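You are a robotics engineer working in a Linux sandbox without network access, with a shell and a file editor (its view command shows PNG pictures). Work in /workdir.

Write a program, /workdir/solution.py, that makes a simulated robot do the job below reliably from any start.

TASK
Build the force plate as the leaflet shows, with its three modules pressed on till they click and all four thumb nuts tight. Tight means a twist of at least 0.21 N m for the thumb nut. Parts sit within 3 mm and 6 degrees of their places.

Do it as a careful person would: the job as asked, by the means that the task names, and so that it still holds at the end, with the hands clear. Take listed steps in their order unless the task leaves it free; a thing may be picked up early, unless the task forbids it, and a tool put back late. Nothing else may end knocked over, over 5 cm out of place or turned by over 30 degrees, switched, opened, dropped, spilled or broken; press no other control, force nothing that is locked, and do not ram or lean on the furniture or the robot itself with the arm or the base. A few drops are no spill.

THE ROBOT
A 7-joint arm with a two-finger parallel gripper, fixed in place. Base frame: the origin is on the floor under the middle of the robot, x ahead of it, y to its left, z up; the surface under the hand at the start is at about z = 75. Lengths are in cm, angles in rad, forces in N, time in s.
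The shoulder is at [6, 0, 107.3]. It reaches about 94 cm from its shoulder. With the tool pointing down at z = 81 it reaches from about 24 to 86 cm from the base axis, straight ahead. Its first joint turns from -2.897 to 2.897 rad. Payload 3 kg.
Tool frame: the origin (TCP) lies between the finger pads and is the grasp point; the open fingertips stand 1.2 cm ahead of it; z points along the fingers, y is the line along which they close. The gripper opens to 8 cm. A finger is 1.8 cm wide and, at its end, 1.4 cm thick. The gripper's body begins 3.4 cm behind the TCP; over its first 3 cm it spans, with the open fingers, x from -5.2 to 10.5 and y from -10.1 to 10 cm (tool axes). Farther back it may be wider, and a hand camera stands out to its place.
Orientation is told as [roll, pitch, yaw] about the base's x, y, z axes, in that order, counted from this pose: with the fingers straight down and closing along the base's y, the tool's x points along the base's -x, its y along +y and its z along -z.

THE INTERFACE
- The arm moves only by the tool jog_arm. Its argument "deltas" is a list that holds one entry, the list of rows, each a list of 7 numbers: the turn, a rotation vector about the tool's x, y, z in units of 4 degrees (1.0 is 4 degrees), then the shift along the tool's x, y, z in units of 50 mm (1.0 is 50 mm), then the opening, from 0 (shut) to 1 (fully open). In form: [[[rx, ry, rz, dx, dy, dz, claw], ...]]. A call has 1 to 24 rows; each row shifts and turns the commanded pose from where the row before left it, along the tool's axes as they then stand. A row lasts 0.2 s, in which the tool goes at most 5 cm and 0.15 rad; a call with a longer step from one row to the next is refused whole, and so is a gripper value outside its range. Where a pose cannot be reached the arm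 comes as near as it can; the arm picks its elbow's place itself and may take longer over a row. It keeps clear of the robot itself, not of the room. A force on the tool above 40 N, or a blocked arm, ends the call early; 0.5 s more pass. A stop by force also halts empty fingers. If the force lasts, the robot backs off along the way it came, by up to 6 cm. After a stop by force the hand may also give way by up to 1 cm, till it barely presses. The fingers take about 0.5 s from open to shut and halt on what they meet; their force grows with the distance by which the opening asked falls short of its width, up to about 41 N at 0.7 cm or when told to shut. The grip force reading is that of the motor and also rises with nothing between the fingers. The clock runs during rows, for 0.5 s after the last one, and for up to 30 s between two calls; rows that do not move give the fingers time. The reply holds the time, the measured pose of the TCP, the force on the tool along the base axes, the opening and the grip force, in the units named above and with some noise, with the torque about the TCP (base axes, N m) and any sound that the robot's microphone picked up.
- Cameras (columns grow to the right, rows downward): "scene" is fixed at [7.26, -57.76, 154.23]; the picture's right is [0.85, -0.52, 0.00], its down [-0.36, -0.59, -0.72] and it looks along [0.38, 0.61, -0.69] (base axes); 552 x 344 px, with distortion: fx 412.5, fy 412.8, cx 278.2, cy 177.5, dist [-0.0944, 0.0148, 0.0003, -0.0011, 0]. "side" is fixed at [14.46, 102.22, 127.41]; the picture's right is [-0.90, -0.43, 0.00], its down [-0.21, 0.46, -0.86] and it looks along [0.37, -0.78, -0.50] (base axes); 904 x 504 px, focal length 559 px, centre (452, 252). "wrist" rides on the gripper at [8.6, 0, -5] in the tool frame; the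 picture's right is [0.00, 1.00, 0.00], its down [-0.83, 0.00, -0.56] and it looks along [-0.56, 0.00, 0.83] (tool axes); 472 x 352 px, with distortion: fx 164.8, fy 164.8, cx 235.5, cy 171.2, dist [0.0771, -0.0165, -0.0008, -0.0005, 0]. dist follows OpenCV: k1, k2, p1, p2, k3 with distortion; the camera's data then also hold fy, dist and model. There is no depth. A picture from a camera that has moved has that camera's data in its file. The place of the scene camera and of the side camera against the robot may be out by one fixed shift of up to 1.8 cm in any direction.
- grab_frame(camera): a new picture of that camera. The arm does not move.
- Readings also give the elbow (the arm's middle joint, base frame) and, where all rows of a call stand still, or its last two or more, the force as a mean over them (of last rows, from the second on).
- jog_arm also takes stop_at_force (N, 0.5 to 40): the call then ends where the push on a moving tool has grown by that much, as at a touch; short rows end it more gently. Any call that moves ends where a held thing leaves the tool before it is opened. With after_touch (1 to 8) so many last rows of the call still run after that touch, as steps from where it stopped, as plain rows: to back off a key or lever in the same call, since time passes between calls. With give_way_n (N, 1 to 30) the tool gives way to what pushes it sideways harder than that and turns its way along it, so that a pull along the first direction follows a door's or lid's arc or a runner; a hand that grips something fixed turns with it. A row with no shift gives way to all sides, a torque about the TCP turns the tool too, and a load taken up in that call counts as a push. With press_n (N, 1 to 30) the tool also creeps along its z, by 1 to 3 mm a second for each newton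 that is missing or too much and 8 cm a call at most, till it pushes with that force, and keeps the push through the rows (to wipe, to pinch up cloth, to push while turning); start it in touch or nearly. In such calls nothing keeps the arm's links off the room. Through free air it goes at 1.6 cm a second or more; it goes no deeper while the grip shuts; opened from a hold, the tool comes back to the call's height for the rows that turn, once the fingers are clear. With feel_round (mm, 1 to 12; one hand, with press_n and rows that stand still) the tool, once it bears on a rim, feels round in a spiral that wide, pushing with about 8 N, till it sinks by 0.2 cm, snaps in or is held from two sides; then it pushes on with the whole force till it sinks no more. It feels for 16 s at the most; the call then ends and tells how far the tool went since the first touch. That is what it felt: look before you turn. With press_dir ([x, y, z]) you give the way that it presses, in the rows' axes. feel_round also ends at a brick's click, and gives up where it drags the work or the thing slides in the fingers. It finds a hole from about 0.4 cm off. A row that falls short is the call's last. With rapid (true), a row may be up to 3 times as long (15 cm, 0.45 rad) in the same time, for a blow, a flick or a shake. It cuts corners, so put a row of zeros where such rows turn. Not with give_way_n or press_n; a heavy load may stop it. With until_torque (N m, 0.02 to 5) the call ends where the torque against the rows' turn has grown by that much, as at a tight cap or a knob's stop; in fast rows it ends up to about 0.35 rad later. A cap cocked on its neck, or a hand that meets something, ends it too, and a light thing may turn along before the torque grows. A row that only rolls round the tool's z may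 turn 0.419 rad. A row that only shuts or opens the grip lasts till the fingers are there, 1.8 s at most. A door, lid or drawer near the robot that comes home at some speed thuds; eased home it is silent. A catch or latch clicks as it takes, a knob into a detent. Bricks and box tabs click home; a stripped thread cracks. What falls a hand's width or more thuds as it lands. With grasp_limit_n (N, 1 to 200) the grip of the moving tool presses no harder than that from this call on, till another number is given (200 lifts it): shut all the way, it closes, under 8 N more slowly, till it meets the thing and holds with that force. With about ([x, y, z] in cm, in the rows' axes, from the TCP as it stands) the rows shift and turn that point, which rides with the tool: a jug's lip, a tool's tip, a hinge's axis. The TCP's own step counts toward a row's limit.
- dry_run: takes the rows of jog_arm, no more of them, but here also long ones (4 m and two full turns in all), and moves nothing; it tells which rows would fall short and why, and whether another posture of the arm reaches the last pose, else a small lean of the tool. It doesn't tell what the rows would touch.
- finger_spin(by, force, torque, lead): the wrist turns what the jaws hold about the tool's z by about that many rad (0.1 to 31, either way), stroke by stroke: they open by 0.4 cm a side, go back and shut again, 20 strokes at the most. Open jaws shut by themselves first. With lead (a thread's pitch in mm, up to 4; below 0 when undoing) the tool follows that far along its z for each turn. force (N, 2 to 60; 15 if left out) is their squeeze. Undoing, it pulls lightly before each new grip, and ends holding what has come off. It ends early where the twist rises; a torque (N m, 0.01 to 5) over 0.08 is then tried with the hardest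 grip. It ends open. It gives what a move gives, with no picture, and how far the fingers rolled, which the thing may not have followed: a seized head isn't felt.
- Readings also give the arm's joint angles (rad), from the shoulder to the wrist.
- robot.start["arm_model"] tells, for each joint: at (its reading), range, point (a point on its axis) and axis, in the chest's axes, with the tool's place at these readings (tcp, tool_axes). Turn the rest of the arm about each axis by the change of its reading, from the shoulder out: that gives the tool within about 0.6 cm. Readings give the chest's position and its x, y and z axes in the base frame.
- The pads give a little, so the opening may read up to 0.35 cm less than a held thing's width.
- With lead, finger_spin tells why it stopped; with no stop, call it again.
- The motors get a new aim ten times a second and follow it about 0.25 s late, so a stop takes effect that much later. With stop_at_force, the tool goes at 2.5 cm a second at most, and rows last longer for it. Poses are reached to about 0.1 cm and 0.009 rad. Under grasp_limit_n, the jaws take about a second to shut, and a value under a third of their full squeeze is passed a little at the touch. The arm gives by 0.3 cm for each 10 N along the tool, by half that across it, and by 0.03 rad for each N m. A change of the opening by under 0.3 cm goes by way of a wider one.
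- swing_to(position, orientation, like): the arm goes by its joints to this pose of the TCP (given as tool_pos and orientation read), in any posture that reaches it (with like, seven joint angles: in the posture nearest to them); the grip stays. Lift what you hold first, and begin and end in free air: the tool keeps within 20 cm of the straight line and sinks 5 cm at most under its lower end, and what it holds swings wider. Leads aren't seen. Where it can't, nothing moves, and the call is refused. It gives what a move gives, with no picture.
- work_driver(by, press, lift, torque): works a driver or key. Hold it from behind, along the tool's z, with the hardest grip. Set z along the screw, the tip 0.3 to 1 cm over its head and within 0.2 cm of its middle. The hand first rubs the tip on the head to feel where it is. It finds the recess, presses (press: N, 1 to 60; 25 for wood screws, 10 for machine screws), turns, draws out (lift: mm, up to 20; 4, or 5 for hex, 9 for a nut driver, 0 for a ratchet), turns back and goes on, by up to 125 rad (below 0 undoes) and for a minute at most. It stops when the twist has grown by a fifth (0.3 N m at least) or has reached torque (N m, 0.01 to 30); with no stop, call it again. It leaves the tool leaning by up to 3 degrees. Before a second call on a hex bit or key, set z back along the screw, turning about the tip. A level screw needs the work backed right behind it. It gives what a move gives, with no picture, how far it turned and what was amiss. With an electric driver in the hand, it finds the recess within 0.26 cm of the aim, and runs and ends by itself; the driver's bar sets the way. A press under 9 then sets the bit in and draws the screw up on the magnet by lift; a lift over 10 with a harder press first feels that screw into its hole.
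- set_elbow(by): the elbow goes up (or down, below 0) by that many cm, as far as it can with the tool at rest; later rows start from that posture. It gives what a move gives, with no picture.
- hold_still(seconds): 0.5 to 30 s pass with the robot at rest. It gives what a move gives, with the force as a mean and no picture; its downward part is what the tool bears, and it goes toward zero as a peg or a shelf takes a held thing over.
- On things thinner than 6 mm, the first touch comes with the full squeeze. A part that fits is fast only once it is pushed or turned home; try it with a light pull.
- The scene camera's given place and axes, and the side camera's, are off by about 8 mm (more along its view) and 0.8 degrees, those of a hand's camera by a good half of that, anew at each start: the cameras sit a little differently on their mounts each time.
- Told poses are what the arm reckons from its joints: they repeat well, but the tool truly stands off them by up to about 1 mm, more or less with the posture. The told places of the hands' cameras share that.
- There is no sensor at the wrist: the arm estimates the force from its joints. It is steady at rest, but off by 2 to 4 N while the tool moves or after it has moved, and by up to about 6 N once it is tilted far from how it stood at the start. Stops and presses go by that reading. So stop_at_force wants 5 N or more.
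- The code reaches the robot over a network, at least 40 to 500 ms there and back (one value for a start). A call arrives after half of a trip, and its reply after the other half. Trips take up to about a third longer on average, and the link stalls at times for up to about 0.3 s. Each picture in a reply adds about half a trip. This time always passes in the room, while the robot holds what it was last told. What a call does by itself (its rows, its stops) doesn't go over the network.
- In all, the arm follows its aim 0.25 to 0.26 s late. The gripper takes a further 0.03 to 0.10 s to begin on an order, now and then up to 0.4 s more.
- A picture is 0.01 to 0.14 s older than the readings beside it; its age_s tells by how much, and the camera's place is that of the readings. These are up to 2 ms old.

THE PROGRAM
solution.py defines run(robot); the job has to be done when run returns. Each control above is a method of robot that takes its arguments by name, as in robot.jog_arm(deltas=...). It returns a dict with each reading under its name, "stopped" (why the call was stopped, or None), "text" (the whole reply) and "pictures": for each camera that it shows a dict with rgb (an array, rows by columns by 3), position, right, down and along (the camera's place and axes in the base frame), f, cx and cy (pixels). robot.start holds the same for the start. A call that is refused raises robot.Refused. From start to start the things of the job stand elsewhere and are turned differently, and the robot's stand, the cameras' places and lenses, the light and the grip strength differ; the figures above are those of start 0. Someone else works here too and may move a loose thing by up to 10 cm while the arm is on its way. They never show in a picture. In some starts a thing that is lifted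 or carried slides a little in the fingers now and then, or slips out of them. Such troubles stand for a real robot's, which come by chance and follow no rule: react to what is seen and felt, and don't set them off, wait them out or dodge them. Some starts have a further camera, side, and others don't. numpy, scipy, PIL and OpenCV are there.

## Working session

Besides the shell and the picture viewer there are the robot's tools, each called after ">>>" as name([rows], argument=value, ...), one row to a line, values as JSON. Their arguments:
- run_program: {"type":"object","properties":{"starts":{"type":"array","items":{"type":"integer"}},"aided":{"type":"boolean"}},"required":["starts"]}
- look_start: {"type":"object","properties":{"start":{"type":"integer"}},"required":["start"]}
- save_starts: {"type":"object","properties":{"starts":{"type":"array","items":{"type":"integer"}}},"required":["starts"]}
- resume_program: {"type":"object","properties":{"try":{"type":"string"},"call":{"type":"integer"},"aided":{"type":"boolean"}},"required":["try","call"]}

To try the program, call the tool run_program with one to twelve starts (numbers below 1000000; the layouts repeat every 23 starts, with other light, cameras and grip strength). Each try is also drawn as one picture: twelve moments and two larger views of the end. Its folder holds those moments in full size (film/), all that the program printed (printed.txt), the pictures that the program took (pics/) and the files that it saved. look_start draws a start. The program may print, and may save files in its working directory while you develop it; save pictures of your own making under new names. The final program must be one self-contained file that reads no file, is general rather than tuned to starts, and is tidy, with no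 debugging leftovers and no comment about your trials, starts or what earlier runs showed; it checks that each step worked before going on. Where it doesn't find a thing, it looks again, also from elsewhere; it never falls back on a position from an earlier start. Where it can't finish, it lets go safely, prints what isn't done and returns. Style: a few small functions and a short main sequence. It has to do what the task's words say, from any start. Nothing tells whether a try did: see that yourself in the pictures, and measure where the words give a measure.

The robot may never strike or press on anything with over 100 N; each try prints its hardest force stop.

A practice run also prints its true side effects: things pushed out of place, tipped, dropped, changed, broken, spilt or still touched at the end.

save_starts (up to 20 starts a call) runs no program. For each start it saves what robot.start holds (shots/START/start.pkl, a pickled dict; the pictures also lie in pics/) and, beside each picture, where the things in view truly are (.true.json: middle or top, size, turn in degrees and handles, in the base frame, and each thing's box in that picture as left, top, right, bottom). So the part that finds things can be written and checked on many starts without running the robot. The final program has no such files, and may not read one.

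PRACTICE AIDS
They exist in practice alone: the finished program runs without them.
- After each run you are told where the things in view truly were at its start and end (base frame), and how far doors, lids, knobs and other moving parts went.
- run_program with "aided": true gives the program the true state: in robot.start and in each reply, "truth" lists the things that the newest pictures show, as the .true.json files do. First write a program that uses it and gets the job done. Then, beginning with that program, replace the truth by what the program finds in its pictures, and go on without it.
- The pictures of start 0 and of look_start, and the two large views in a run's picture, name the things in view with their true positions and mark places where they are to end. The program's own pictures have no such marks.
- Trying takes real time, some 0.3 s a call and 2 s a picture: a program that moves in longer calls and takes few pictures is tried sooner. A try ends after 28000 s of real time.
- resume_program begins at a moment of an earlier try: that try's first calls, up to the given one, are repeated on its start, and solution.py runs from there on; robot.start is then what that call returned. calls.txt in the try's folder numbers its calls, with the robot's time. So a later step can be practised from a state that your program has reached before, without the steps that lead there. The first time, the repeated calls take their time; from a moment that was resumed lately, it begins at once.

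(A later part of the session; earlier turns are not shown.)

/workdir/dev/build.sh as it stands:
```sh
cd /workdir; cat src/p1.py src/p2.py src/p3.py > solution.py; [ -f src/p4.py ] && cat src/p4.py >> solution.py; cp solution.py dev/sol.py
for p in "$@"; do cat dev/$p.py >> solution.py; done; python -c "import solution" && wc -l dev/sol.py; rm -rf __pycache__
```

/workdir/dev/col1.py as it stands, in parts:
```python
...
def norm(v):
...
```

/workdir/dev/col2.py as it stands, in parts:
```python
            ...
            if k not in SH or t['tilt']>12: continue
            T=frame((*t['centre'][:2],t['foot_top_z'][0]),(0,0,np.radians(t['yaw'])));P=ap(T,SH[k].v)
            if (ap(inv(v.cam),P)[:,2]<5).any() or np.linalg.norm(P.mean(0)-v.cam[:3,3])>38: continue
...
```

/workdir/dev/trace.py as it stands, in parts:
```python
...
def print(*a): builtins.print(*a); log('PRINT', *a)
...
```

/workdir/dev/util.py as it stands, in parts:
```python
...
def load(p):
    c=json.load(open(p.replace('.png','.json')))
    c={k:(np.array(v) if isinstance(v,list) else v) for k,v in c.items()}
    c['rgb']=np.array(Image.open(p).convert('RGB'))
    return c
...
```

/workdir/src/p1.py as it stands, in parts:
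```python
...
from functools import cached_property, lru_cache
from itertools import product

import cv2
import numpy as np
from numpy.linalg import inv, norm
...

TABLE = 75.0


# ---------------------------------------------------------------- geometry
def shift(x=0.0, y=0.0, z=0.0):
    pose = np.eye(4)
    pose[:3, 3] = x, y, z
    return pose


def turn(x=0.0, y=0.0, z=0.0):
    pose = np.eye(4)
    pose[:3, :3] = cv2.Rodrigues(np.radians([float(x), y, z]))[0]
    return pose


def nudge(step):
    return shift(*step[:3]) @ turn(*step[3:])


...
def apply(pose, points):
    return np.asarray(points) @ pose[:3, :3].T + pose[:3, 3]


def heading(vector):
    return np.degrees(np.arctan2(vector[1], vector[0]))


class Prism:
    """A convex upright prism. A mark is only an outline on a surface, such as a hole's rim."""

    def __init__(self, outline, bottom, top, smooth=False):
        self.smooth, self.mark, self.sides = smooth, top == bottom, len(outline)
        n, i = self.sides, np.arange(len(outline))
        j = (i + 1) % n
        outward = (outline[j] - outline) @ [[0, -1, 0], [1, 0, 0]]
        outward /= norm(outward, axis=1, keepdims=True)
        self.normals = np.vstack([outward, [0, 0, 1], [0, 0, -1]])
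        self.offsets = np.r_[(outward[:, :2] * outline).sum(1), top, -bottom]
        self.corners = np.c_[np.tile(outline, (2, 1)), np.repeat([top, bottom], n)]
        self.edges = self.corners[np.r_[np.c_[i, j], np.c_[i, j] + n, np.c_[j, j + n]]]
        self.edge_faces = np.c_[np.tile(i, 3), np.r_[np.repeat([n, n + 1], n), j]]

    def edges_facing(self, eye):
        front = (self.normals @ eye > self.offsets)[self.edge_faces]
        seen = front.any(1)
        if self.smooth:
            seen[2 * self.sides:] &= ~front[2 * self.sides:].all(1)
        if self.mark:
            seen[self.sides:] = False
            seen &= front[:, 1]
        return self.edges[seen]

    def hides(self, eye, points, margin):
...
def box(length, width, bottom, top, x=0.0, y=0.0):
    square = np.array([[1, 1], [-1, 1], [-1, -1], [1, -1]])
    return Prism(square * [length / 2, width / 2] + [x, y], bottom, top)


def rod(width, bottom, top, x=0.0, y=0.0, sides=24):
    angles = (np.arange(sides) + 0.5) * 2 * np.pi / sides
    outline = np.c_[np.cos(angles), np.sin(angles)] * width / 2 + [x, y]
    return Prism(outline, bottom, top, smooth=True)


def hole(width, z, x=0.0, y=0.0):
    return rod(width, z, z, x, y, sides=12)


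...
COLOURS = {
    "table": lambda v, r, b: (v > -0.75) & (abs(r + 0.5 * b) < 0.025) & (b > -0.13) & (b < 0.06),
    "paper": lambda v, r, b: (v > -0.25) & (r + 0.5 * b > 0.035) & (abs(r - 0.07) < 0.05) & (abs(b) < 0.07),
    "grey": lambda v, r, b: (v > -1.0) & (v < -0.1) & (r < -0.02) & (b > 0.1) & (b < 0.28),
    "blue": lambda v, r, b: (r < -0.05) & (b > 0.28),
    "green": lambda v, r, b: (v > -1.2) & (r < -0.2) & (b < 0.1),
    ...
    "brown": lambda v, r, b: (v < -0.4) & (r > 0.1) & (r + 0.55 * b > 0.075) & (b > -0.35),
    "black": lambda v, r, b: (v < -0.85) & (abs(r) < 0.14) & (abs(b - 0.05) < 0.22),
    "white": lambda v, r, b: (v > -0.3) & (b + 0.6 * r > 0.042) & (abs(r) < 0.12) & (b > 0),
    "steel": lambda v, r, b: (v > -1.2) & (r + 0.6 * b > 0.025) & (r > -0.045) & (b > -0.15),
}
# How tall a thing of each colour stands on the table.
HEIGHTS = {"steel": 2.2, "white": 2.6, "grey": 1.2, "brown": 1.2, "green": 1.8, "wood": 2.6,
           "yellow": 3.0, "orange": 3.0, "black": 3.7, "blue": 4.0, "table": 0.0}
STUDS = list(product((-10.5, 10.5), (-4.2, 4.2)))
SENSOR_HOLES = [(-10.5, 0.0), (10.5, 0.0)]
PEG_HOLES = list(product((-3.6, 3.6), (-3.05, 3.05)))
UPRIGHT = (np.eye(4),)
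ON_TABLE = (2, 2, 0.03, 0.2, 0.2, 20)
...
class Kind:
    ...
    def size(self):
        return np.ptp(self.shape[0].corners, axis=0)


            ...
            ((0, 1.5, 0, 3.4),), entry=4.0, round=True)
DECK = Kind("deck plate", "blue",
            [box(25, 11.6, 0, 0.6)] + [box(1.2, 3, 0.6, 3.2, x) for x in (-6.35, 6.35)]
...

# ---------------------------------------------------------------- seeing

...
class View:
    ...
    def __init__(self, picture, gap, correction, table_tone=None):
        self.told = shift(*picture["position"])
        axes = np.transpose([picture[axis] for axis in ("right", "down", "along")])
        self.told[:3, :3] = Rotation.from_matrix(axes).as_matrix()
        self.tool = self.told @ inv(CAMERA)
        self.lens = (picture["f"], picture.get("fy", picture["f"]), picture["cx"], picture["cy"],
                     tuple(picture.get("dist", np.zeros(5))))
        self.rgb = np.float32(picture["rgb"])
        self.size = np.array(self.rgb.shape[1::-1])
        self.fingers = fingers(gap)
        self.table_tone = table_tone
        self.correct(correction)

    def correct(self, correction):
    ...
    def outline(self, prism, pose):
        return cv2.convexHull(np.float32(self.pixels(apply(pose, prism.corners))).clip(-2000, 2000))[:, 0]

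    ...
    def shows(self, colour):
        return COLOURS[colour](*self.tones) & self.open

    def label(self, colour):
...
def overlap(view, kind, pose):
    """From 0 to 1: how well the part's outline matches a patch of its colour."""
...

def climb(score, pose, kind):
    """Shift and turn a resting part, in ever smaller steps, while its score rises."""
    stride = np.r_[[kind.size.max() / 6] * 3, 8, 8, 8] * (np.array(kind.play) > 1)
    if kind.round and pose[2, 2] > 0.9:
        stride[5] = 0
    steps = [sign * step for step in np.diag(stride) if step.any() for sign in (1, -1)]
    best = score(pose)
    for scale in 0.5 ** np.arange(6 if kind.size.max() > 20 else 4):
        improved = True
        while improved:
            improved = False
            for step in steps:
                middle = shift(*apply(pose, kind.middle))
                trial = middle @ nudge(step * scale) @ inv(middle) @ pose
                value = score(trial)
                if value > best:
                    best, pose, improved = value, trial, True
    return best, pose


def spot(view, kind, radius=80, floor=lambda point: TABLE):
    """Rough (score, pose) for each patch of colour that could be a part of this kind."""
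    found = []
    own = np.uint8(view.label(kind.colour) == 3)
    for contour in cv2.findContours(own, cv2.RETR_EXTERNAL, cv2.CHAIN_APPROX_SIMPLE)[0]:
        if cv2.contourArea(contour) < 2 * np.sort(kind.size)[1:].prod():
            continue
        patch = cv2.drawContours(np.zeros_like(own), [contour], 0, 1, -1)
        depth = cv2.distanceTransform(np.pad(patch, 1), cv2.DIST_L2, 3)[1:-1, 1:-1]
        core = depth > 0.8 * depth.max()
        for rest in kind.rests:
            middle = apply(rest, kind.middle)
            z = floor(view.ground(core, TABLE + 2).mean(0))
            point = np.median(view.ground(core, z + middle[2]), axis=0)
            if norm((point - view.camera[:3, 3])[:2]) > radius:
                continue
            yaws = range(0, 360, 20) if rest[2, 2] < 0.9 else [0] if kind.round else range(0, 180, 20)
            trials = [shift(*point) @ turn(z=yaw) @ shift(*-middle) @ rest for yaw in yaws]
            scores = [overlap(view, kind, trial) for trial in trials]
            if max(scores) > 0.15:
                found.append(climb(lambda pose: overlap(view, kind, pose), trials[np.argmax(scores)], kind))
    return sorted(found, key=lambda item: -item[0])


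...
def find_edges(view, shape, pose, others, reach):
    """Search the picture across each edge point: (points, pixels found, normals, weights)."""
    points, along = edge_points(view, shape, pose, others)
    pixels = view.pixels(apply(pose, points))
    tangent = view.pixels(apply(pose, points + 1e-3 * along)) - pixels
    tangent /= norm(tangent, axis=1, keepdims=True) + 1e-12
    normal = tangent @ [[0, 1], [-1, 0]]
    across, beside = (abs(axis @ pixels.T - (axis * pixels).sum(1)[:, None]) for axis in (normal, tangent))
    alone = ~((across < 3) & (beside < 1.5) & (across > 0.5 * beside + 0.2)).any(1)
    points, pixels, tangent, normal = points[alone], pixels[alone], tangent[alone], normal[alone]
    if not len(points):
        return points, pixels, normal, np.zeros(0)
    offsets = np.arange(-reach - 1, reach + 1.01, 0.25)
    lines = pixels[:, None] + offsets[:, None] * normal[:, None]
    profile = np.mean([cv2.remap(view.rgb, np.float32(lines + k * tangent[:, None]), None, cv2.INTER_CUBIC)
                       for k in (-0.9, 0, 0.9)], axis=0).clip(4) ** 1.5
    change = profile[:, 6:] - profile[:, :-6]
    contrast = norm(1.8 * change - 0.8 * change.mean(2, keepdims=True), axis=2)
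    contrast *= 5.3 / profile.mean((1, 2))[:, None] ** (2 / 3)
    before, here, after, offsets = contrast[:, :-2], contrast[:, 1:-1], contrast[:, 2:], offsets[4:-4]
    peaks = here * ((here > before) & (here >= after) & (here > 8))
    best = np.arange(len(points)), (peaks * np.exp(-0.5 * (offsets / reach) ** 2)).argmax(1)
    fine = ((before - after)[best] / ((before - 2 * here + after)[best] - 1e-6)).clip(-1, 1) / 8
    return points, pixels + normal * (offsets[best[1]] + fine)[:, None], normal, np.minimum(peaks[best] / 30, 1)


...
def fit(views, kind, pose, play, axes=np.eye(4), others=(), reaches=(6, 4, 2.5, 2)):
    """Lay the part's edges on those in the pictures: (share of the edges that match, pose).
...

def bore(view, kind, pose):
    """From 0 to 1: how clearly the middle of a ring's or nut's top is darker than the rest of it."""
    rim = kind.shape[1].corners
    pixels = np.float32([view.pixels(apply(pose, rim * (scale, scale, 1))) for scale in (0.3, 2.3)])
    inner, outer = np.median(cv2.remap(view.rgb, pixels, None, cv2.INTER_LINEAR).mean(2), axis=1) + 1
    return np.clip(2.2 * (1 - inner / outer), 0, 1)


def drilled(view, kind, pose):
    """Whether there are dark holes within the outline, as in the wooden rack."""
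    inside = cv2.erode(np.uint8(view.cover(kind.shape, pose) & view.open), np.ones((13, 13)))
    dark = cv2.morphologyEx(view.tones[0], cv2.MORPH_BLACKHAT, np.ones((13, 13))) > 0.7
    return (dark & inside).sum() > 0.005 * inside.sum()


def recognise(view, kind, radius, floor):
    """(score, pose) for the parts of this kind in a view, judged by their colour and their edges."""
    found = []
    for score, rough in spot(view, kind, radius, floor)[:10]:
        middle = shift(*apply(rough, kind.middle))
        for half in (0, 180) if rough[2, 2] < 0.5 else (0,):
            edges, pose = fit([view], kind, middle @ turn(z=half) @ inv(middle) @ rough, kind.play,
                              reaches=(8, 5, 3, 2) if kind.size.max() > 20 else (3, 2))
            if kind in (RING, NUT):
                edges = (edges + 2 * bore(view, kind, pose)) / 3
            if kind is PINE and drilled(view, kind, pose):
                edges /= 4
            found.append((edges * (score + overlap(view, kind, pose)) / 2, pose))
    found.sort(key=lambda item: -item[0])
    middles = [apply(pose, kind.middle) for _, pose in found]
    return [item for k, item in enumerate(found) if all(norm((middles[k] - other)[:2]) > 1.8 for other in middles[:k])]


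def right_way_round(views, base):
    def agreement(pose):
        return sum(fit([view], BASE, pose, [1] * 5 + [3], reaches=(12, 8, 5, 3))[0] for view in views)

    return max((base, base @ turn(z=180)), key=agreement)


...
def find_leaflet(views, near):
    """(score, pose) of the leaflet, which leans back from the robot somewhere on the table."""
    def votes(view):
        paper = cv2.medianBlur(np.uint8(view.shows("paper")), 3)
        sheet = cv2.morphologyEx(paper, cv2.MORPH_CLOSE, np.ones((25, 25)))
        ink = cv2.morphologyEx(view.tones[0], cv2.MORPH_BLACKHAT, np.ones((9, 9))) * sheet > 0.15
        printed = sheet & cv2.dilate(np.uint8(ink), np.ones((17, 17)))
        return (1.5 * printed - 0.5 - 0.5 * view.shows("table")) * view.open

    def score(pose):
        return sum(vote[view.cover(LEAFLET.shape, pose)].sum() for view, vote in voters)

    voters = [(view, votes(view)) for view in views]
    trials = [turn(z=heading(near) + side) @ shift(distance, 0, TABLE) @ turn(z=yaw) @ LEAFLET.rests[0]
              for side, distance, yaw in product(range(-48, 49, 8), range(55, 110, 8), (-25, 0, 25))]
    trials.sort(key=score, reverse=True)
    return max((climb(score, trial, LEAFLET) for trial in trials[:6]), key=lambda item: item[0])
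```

View /tmp/a.png

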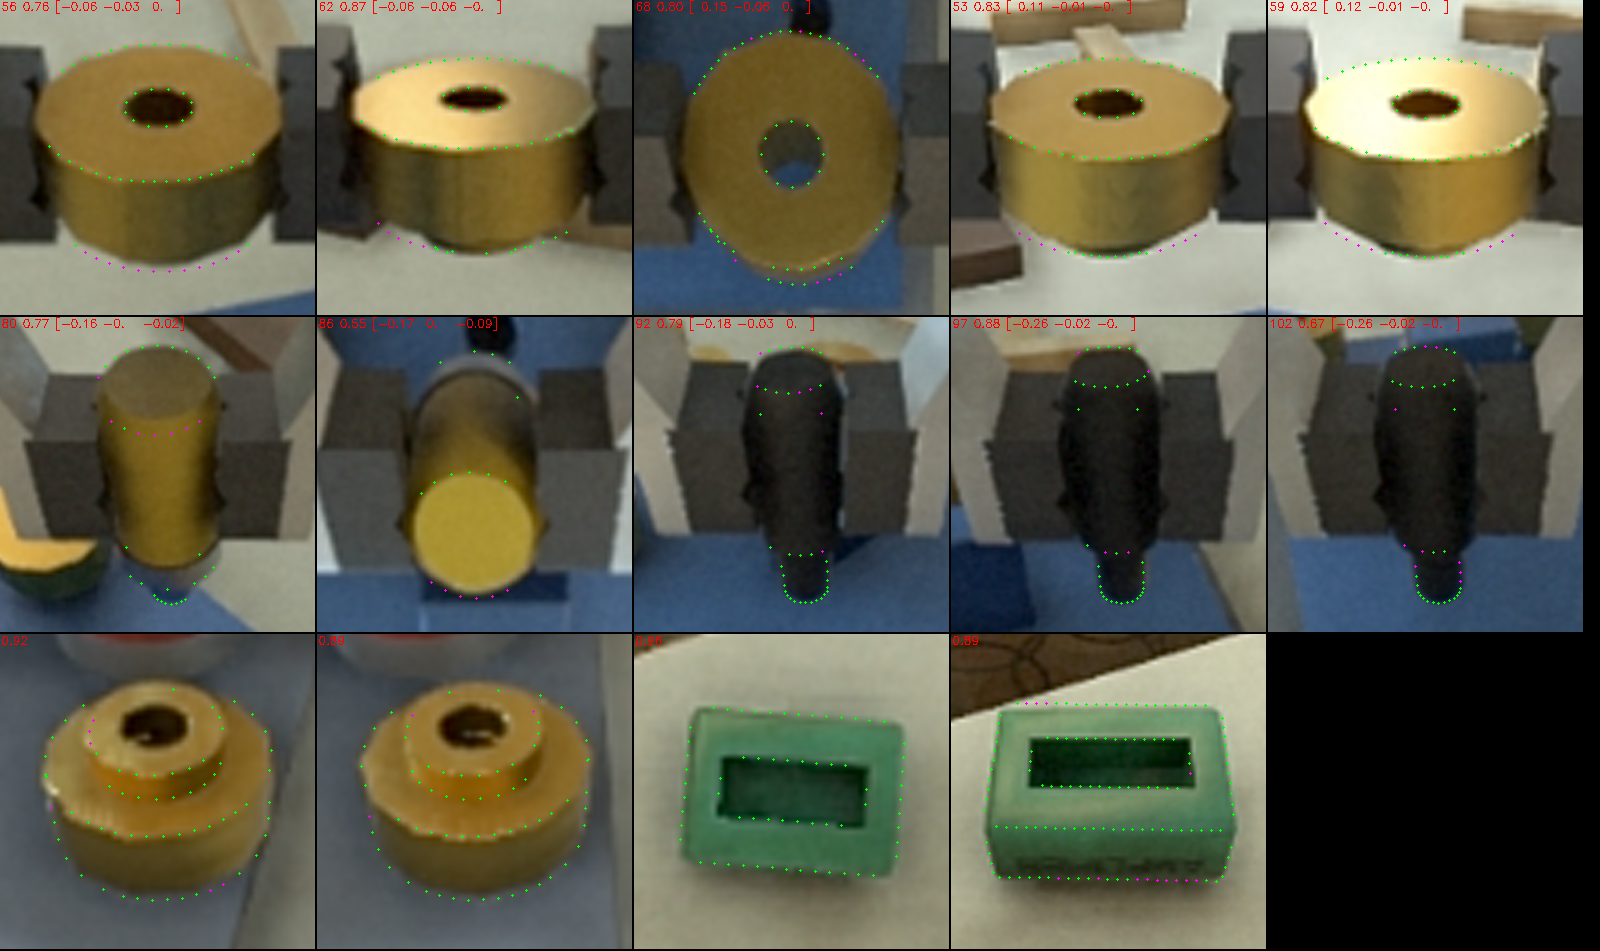

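```bash
cd /workdir; cp -r src dev/src016; python - <<'E'
import json,glob
top={}
for f in glob.glob('shots/*/pics/000_*.true.json'):
    for t in json.load(open(f))['things']:
        top.setdefault(t['name'],set()).add(round(t['foot_top_z'][1]-75,1))
print({k:max(v) for k,v in top.items()}, sorted(top['deck plate']))
s=open('src/p1.py').read()
def rep(a,b):
    global s
    assert s.count(a)==1,(s.count(a),a)
    s=s.replace(a,b)
rep("from itertools import product\n","from itertools import product\nfrom operator import itemgetter\nfrom typing import NamedTuple\n")
rep("TABLE = 75.0\n","TABLE = 75.0\nFIRST = itemgetter(0)\n")
rep('''def heading(vector):
    return np.degrees(np.arctan2(vector[1], vector[0]))
''','''def heading(vector):
    return np.degrees(np.arctan2(vector[1], vector[0]))


def unit(vectors):
    return vectors / (norm(vectors, axis=-1, keepdims=True) + 1e-12)


def swing(a, b):
    """The shortest rotation vector that takes direction a to direction b."""
    axis = np.cross(a, b)
    return unit(axis) * heading((np.dot(a, b), norm(axis)))
''')
rep('''        outward = (outline[j] - outline) @ [[0, -1, 0], [1, 0, 0]]
        outward /= norm(outward, axis=1, keepdims=True)
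''','''        outward = unit((outline[j] - outline) @ [[0, -1, 0], [1, 0, 0]])
''')
rep('''A mark is only an outline on a surface, such as a hole's rim."""''','''One without height is a mark: the rim of a hole or socket."""''')
rep('''            seen &= front[:, 1]
        return self.edges[seen]
''','''            seen &= self.facing(eye) > 0
        return self.edges[seen]

    def facing(self, eye):
        """From -1 to 1: how squarely a mark faces the eye. Those at height 0 are on the underside."""
        middle = self.corners.mean(0)
        return unit(eye - middle)[2] * (1 if middle[2] else -1)
''')
rep('''(v < -0.85) & (abs(r) < 0.14) & (abs(b - 0.05) < 0.22),''','''((v < (0.62 * cv2.erode(v, np.ones((15, 15)))).clip(None, -0.85))
                              & (abs(r) < 0.14) & (abs(b - 0.05) < 0.22)),''')
rep('''    "steel": lambda''','''    "red": lambda v, r, b: (r > 0.4) & (b > -0.35),
    "steel": lambda''')
rep('''{"steel": 2.2, "white": 2.6, "grey": 1.2,''','''{"grey": 1.2, "steel": 2.2, "white": 2.6,''')
a=s.index("UPRIGHT = (np.eye");b=s.index("# ---------------------------------------------------------------- seeing")
s=s[:a]+'''FACES = (turn(), turn(y=90), turn(x=180), turn(x=90))
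ON_TABLE = (2, 2, 0.03, 0.2, 0.2, 20)
ANY_WAY = (2, 2, 2, 10, 10, 20)


@dataclass(eq=False)
class Kind:
    name: str
    colour: str
    shape: list                 # prisms; the first one has the colour
    grips: tuple = ()           # (x, z, heading of the closing line, width), the best first
    entry: float = 0.0          # how far it sinks once it has met its stud, hole or fence
    faces: tuple = FACES        # the ways it can come to rest, upright first
    play: tuple = ON_TABLE      # how freely it shifts and turns where it lies
    aslant: float = 51.0        # how far the fingers may lean against it as it is put in
    thread: float = 0.0         # how far above its seat it rests till it is screwed down
    round: bool = False
    slender: bool = False       # it may lie as well as stand
    clicks: bool = False

    def __post_init__(self):
        self.middle, self.size = self.shape[0].corners.mean(0), np.ptp(self.shape[0].corners, axis=0)
        self.corners = np.vstack([prism.corners for prism in self.shape])
        self.rests = [shift(z=max(-self.lowest(face), 0)) @ face for face in self.faces[:4 - self.round]]
        self.spins = [turn(z=angle) for angle in range(0, 360, 15 if self.round else 180)]

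    def lowest(self, pose):
        return apply(pose, self.corners)[:, 2].min()

    def moved(self, pose, motion):
        """The pose after a motion about the part's middle, in the robot's axes."""
        middle = shift(*apply(pose, self.middle))
        return middle @ motion @ inv(middle) @ pose

    def settling(self, pose):
        """The rotation vector that takes the part onto its nearest face."""
        ups = [pose[:3, :3] @ (rest @ spin)[2, :3] for rest in self.rests for spin in self.spins]
        return swing(max(ups, key=itemgetter(2)), (0, 0, 1))


class Step(NamedTuple):
    kind: Kind
    host: Kind                  # what carries the part
    seat: np.ndarray            # its pose there


LEAFLET = Kind("leaflet", "paper", [box(30.2, 42, -0.2, 0, x=16.4)], faces=(turn(y=-60),))
BASE = Kind("base", "grey",
            [box(27, 19, 0.3, 1.2), box(3.32, 1.31, 1.2, 1.98, 0, 2),
             box(3.84, 1.06, 1.2, 1.98, -4.2, -7.4), box(1.86, 1.48, 1.2, 1.98, 4.2, -7.4)]
            + [rod(0.74, 1.2, 5.2, x, y + 2, sides=12) for x, y in STUDS])
AMPLIFIER = Kind("amplifier module", "green", [box(5, 3.6, 0, 1.8), box(3.4, 1.4, 0, 0)],
                 ((0, 1.5, 90, 3.6), (0, 1.5, 0, 5.0)), entry=0.8, clicks=True)
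BATTERY = Kind("battery module", "orange", [box(5.2, 2.6, 0, 3), box(3.9, 1.15, 0, 0)],
               ((0, 2.2, 0, 5.2), (0, 2.2, 90, 2.6)), entry=0.8, clicks=True)
RADIO = Kind("radio module", "white", [box(3.4, 2.6, 0, 2.6), box(1.95, 1.55, 0, 0)],
             ((0, 2.0, 0, 3.4), (0, 2.0, 90, 2.6)), entry=0.8, clicks=True)
RING = Kind("load ring", "steel", [rod(3.4, 0, 2.2), hole(0.85, 2.2), hole(0.85, 0)],
            ((0, 1.5, 0, 3.4),), entry=4.0, round=True)
DECK = Kind("deck plate", "blue",
            [box(25, 11.6, 0, 0.6)] + [box(1.2, 3, 0.6, 3.2, x) for x in (-6.35, 6.35)]
            + [hole(0.9, 0.6, x, y) for x, y in STUDS + SENSOR_HOLES + PEG_HOLES],
            ((-6.35, 2.1, 0, 1.2), (6.35, 2.1, 0, 1.2)), entry=1.8, faces=(shift(z=2.2),), play=ANY_WAY)
NUT = Kind("thumb nut", "yellow", [rod(2.96, 0.5, 1.6), rod(1.8, 0, 0.5), hole(0.85, 1.6), hole(0.85, 0)],
           ((0, 1.5, 0, 2.9),), entry=0.45, aslant=3, thread=0.78, round=True)
SENSOR = Kind("vibration sensor", "yellow", [rod(1.62, 1.65, 4.2), rod(1.9, 1.2, 1.65), rod(0.75, 0, 1.2)],
              ((0, 3.3, 0, 1.65),), entry=1.2, faces=(turn(), turn(y=93), turn(x=180)),
              aslant=100, round=True, slender=True)
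PEG = Kind("fence peg", "black", [rod(1.4, 1.3, 3.4), rod(1.15, 3.4, 3.7), rod(0.75, 0, 1.3)],
           ((0, 2.9, 0, 1.35),), entry=1.3, aslant=100, round=True, slender=True)
BOARD = Kind("backing board", "brown", [box(11.2, 4.4, 0, 1.2)], ((0, 1.5, 90, 4.4),), entry=2.6)
PINE = Kind("pine test piece", "wood", [box(11.2, 4.4, 0, 4.4)], ((0, 3.2, 90, 4.4), (0, 4.5, 90, 4.4)), entry=1.4)

HOSTS = {BASE: np.eye(4), DECK: shift(0, 2, 3.4)}
THREAD_PITCH = 0.125
TIGHT = 0.21                    # N m

# The leaflet's steps, in their order.
STEPS = ([Step(AMPLIFIER, BASE, shift(0, 2, 1.2))]
         + [Step(RING, BASE, shift(x, y + 2, 1.2)) for x, y in STUDS]
         + [Step(DECK, BASE, HOSTS[DECK])]
         + [Step(NUT, DECK, shift(x, y, 0.6)) for x, y in STUDS]
         + [Step(SENSOR, DECK, shift(x, y, -0.6)) for x, y in SENSOR_HOLES]
         + [Step(PEG, DECK, shift(x, y, -0.7)) for x, y in PEG_HOLES]
         + [Step(BOARD, DECK, shift(z=0.6)), Step(PINE, DECK, shift(z=1.8))]
         + [Step(BATTERY, BASE, shift(-4.2, -7.4, 1.2)), Step(RADIO, BASE, shift(4.2, -7.4, 1.2))])


'''+s[b:]
rep('''        self.table_tone = table_tone
        self.correct''','''        self.table_tone = table_tone
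        self.off_base = False       # where the picture is known not to show the base
        self.correct''')
rep('''        return COLOURS[colour](*self.tones) & self.open
''','''        mask = COLOURS[colour](*self.tones) & self.open
        if colour == "steel":
            mask |= self.shows("red") | self.shows("grey") & self.off_base
        return mask
''')
rep('''def climb(score, pose, kind):
    """Shift and turn a resting part, in ever smaller steps, while its score rises."""
    stride = np.r_[[kind.size.max() / 6] * 3, 8, 8, 8] * (np.array(kind.play) > 1)
    if kind.round and pose[2, 2] > 0.9:''','''def climb(score, pose, kind, play=None):
    """Shift and turn a part, in ever smaller steps, while its score rises: (score, pose)."""
    stride = np.r_[[kind.size.max() / 6] * 3, 8, 8, 8] * (np.array(play or kind.play) > 1)
    if kind.round and abs(pose[2, 2]) > 0.9:''')
rep('''                middle = shift(*apply(pose, kind.middle))
                trial = middle @ nudge(step * scale) @ inv(middle) @ pose
''','''                trial = kind.moved(pose, nudge(step * scale))
''')
rep('''def spot(view, kind, radius=80, floor=lambda point: TABLE):''','''def spot(view, kind, radius=80, floor=lambda point: TABLE, fallen=False):''')
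rep('''        for rest in kind.rests:
            middle''','''        for rest in kind.rests if fallen else kind.rests[:1 + kind.slender]:
            middle''')
rep('''if rest[2, 2] < 0.9 else [0]''','''if abs(rest[2, 2]) < 0.9 else [0]''')
rep('''np.argmax(scores)], kind))
    return sorted(found, key=lambda item: -item[0])''','''np.argmax(scores)], kind))
    return sorted(found, key=FIRST, reverse=True)''')
rep('''    tangent = view.pixels(apply(pose, points + 1e-3 * along)) - pixels
    tangent /= norm(tangent, axis=1, keepdims=True) + 1e-12
''','''    tangent = unit(view.pixels(apply(pose, points + 1e-3 * along)) - pixels)
''')
a=s.index("def bore(");b=s.index("def drilled(")
s=s[:a]+'''def refit(views, kind, pose, play, others=()):
    """Like fit, for a part that may be a centimetre or two from the given pose."""
    return max((fit(views, kind, pose, play, others=others, reaches=reaches)
                for reaches in ((5, 3, 2), (20, 12, 7, 4, 2))), key=FIRST)


def hollows(views, kind, pose):
    """From 0 to 1, for each hole or socket in sight: how clearly it is darker than its surroundings."""
    found = []
    for mark in (prism for prism in kind.shape if prism.mark and kind is not DECK):
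        facing, view = max(((mark.facing(apply(inv(pose), view.camera[:3, 3])), view) for view in views), key=FIRST)
        if facing > 0.4:
            rims = mark.corners * (0.3, 0.3, 1), mark.corners + 0.5 * unit(mark.corners * (1, 1, 0))
            pixels = np.float32([view.pixels(apply(pose, rim)) for rim in rims])
            inner, outer = np.median(cv2.remap(view.rgb, pixels, None, cv2.INTER_LINEAR).mean(2), axis=1) + 1
            found.append(np.clip(2.2 * (1 - inner / outer), 0, 1))
    return found


'''+s[b:]
a=s.index("def recognise(");b=s.index("def right_way_round(")
s=s[:a]+'''def recognise(view, kind, radius, floor, fallen):
    """(score, pose) for the parts of this kind in a view, judged by their colour and their edges."""
    found = []
    for score, rough in spot(view, kind, radius, floor, fallen)[:20 if fallen else 10]:
        for half in (0, 180) if abs(rough[2, 2]) < 0.5 else (0,):
            edges, pose = fit([view], kind, kind.moved(rough, turn(z=half)), kind.play,
                              reaches=(8, 5, 3, 2) if kind is DECK else (3, 2))
            for darkness in hollows([view], kind, pose):
                edges = (edges + 2 * darkness) / 3
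            if kind is PINE and drilled(view, kind, pose):
                edges /= 4
            found.append((edges * (score + overlap(view, kind, pose)) / 2, pose))
    found.sort(key=FIRST, reverse=True)
    middles = [apply(pose, kind.middle) for _, pose in found]
    return [item for k, item in enumerate(found) if all(norm((middles[k] - other)[:2]) > 1.8 for other in middles[:k])]


def study(views, kind, guess, floor):
    """(score, pose) of a part that may lie or lean any way, from views all round it."""
    def silhouette(pose):
        return np.mean([overlap(view, kind, pose) for view in views])

    def likelihood(edges, pose):
        handy = pose[:3, 2] @ unit((0, 0, 3 * TABLE) - pose[:3, 3])
        return (silhouette(pose) + edges + 0.5 * np.mean(hollows(views, kind, pose) or 0.5) + 0.04 * handy
                - 0.3 * min(abs(kind.lowest(pose) - floor), 0.6) - 0.05 * (norm(kind.settling(pose)) > 8))

    centre, middle = shift(*kind.middle), shift(*apply(climb(silhouette, guess, kind, ANY_WAY)[1], kind.middle))
    trials = sorted((middle @ turn(z=yaw) @ turn(y=pitch) @ turn(x=roll) @ inv(centre)
                     for yaw, pitch, roll in product(range(0, 360, 30), (0, 45, 90), (0, 45, 90))), key=silhouette)
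    roughs = sorted((climb(silhouette, trial, kind, ANY_WAY) for trial in trials[-30::3]), key=FIRST)[-3:]
    edges, pose = max((fit(views, kind, rough @ centre @ turn(x=roll) @ inv(centre), ANY_WAY)
                       for _, rough in roughs + [(0, guess)] for roll in (0, 90, 180, 270)),
                      key=lambda item: likelihood(*item))
    score = edges * silhouette(pose)
    if kind.round:
        pose = pose @ turn(z=heading(-pose[2]))
    if norm(kind.settling(pose)) < 8 and kind.size.max() < 10:
        pose = kind.moved(pose, turn(*kind.settling(pose)))
    return score, pose


'''+s[b:]
rep("trials[:6]), key=lambda item: item[0])","trials[:6]), key=FIRST)")
open('src/p1.py','w').write(s)
E
```

```text
{'force plate base': 5.2, 'load ring': 2.2, 'deck plate': 6.3, 'fence peg': 3.7, 'vibration sensor': 4.2, 'backing board': 1.2, 'pine test piece': 4.4, 'amplifier module': 1.8, 'battery module': 3.0} [3.2, 4.2, 4.6, 4.8, 4.9, 5.0, 5.1, 5.2, 5.3, 5.4, 5.5, 5.6, 5.7, 6.1, 6.2, 6.3]
```

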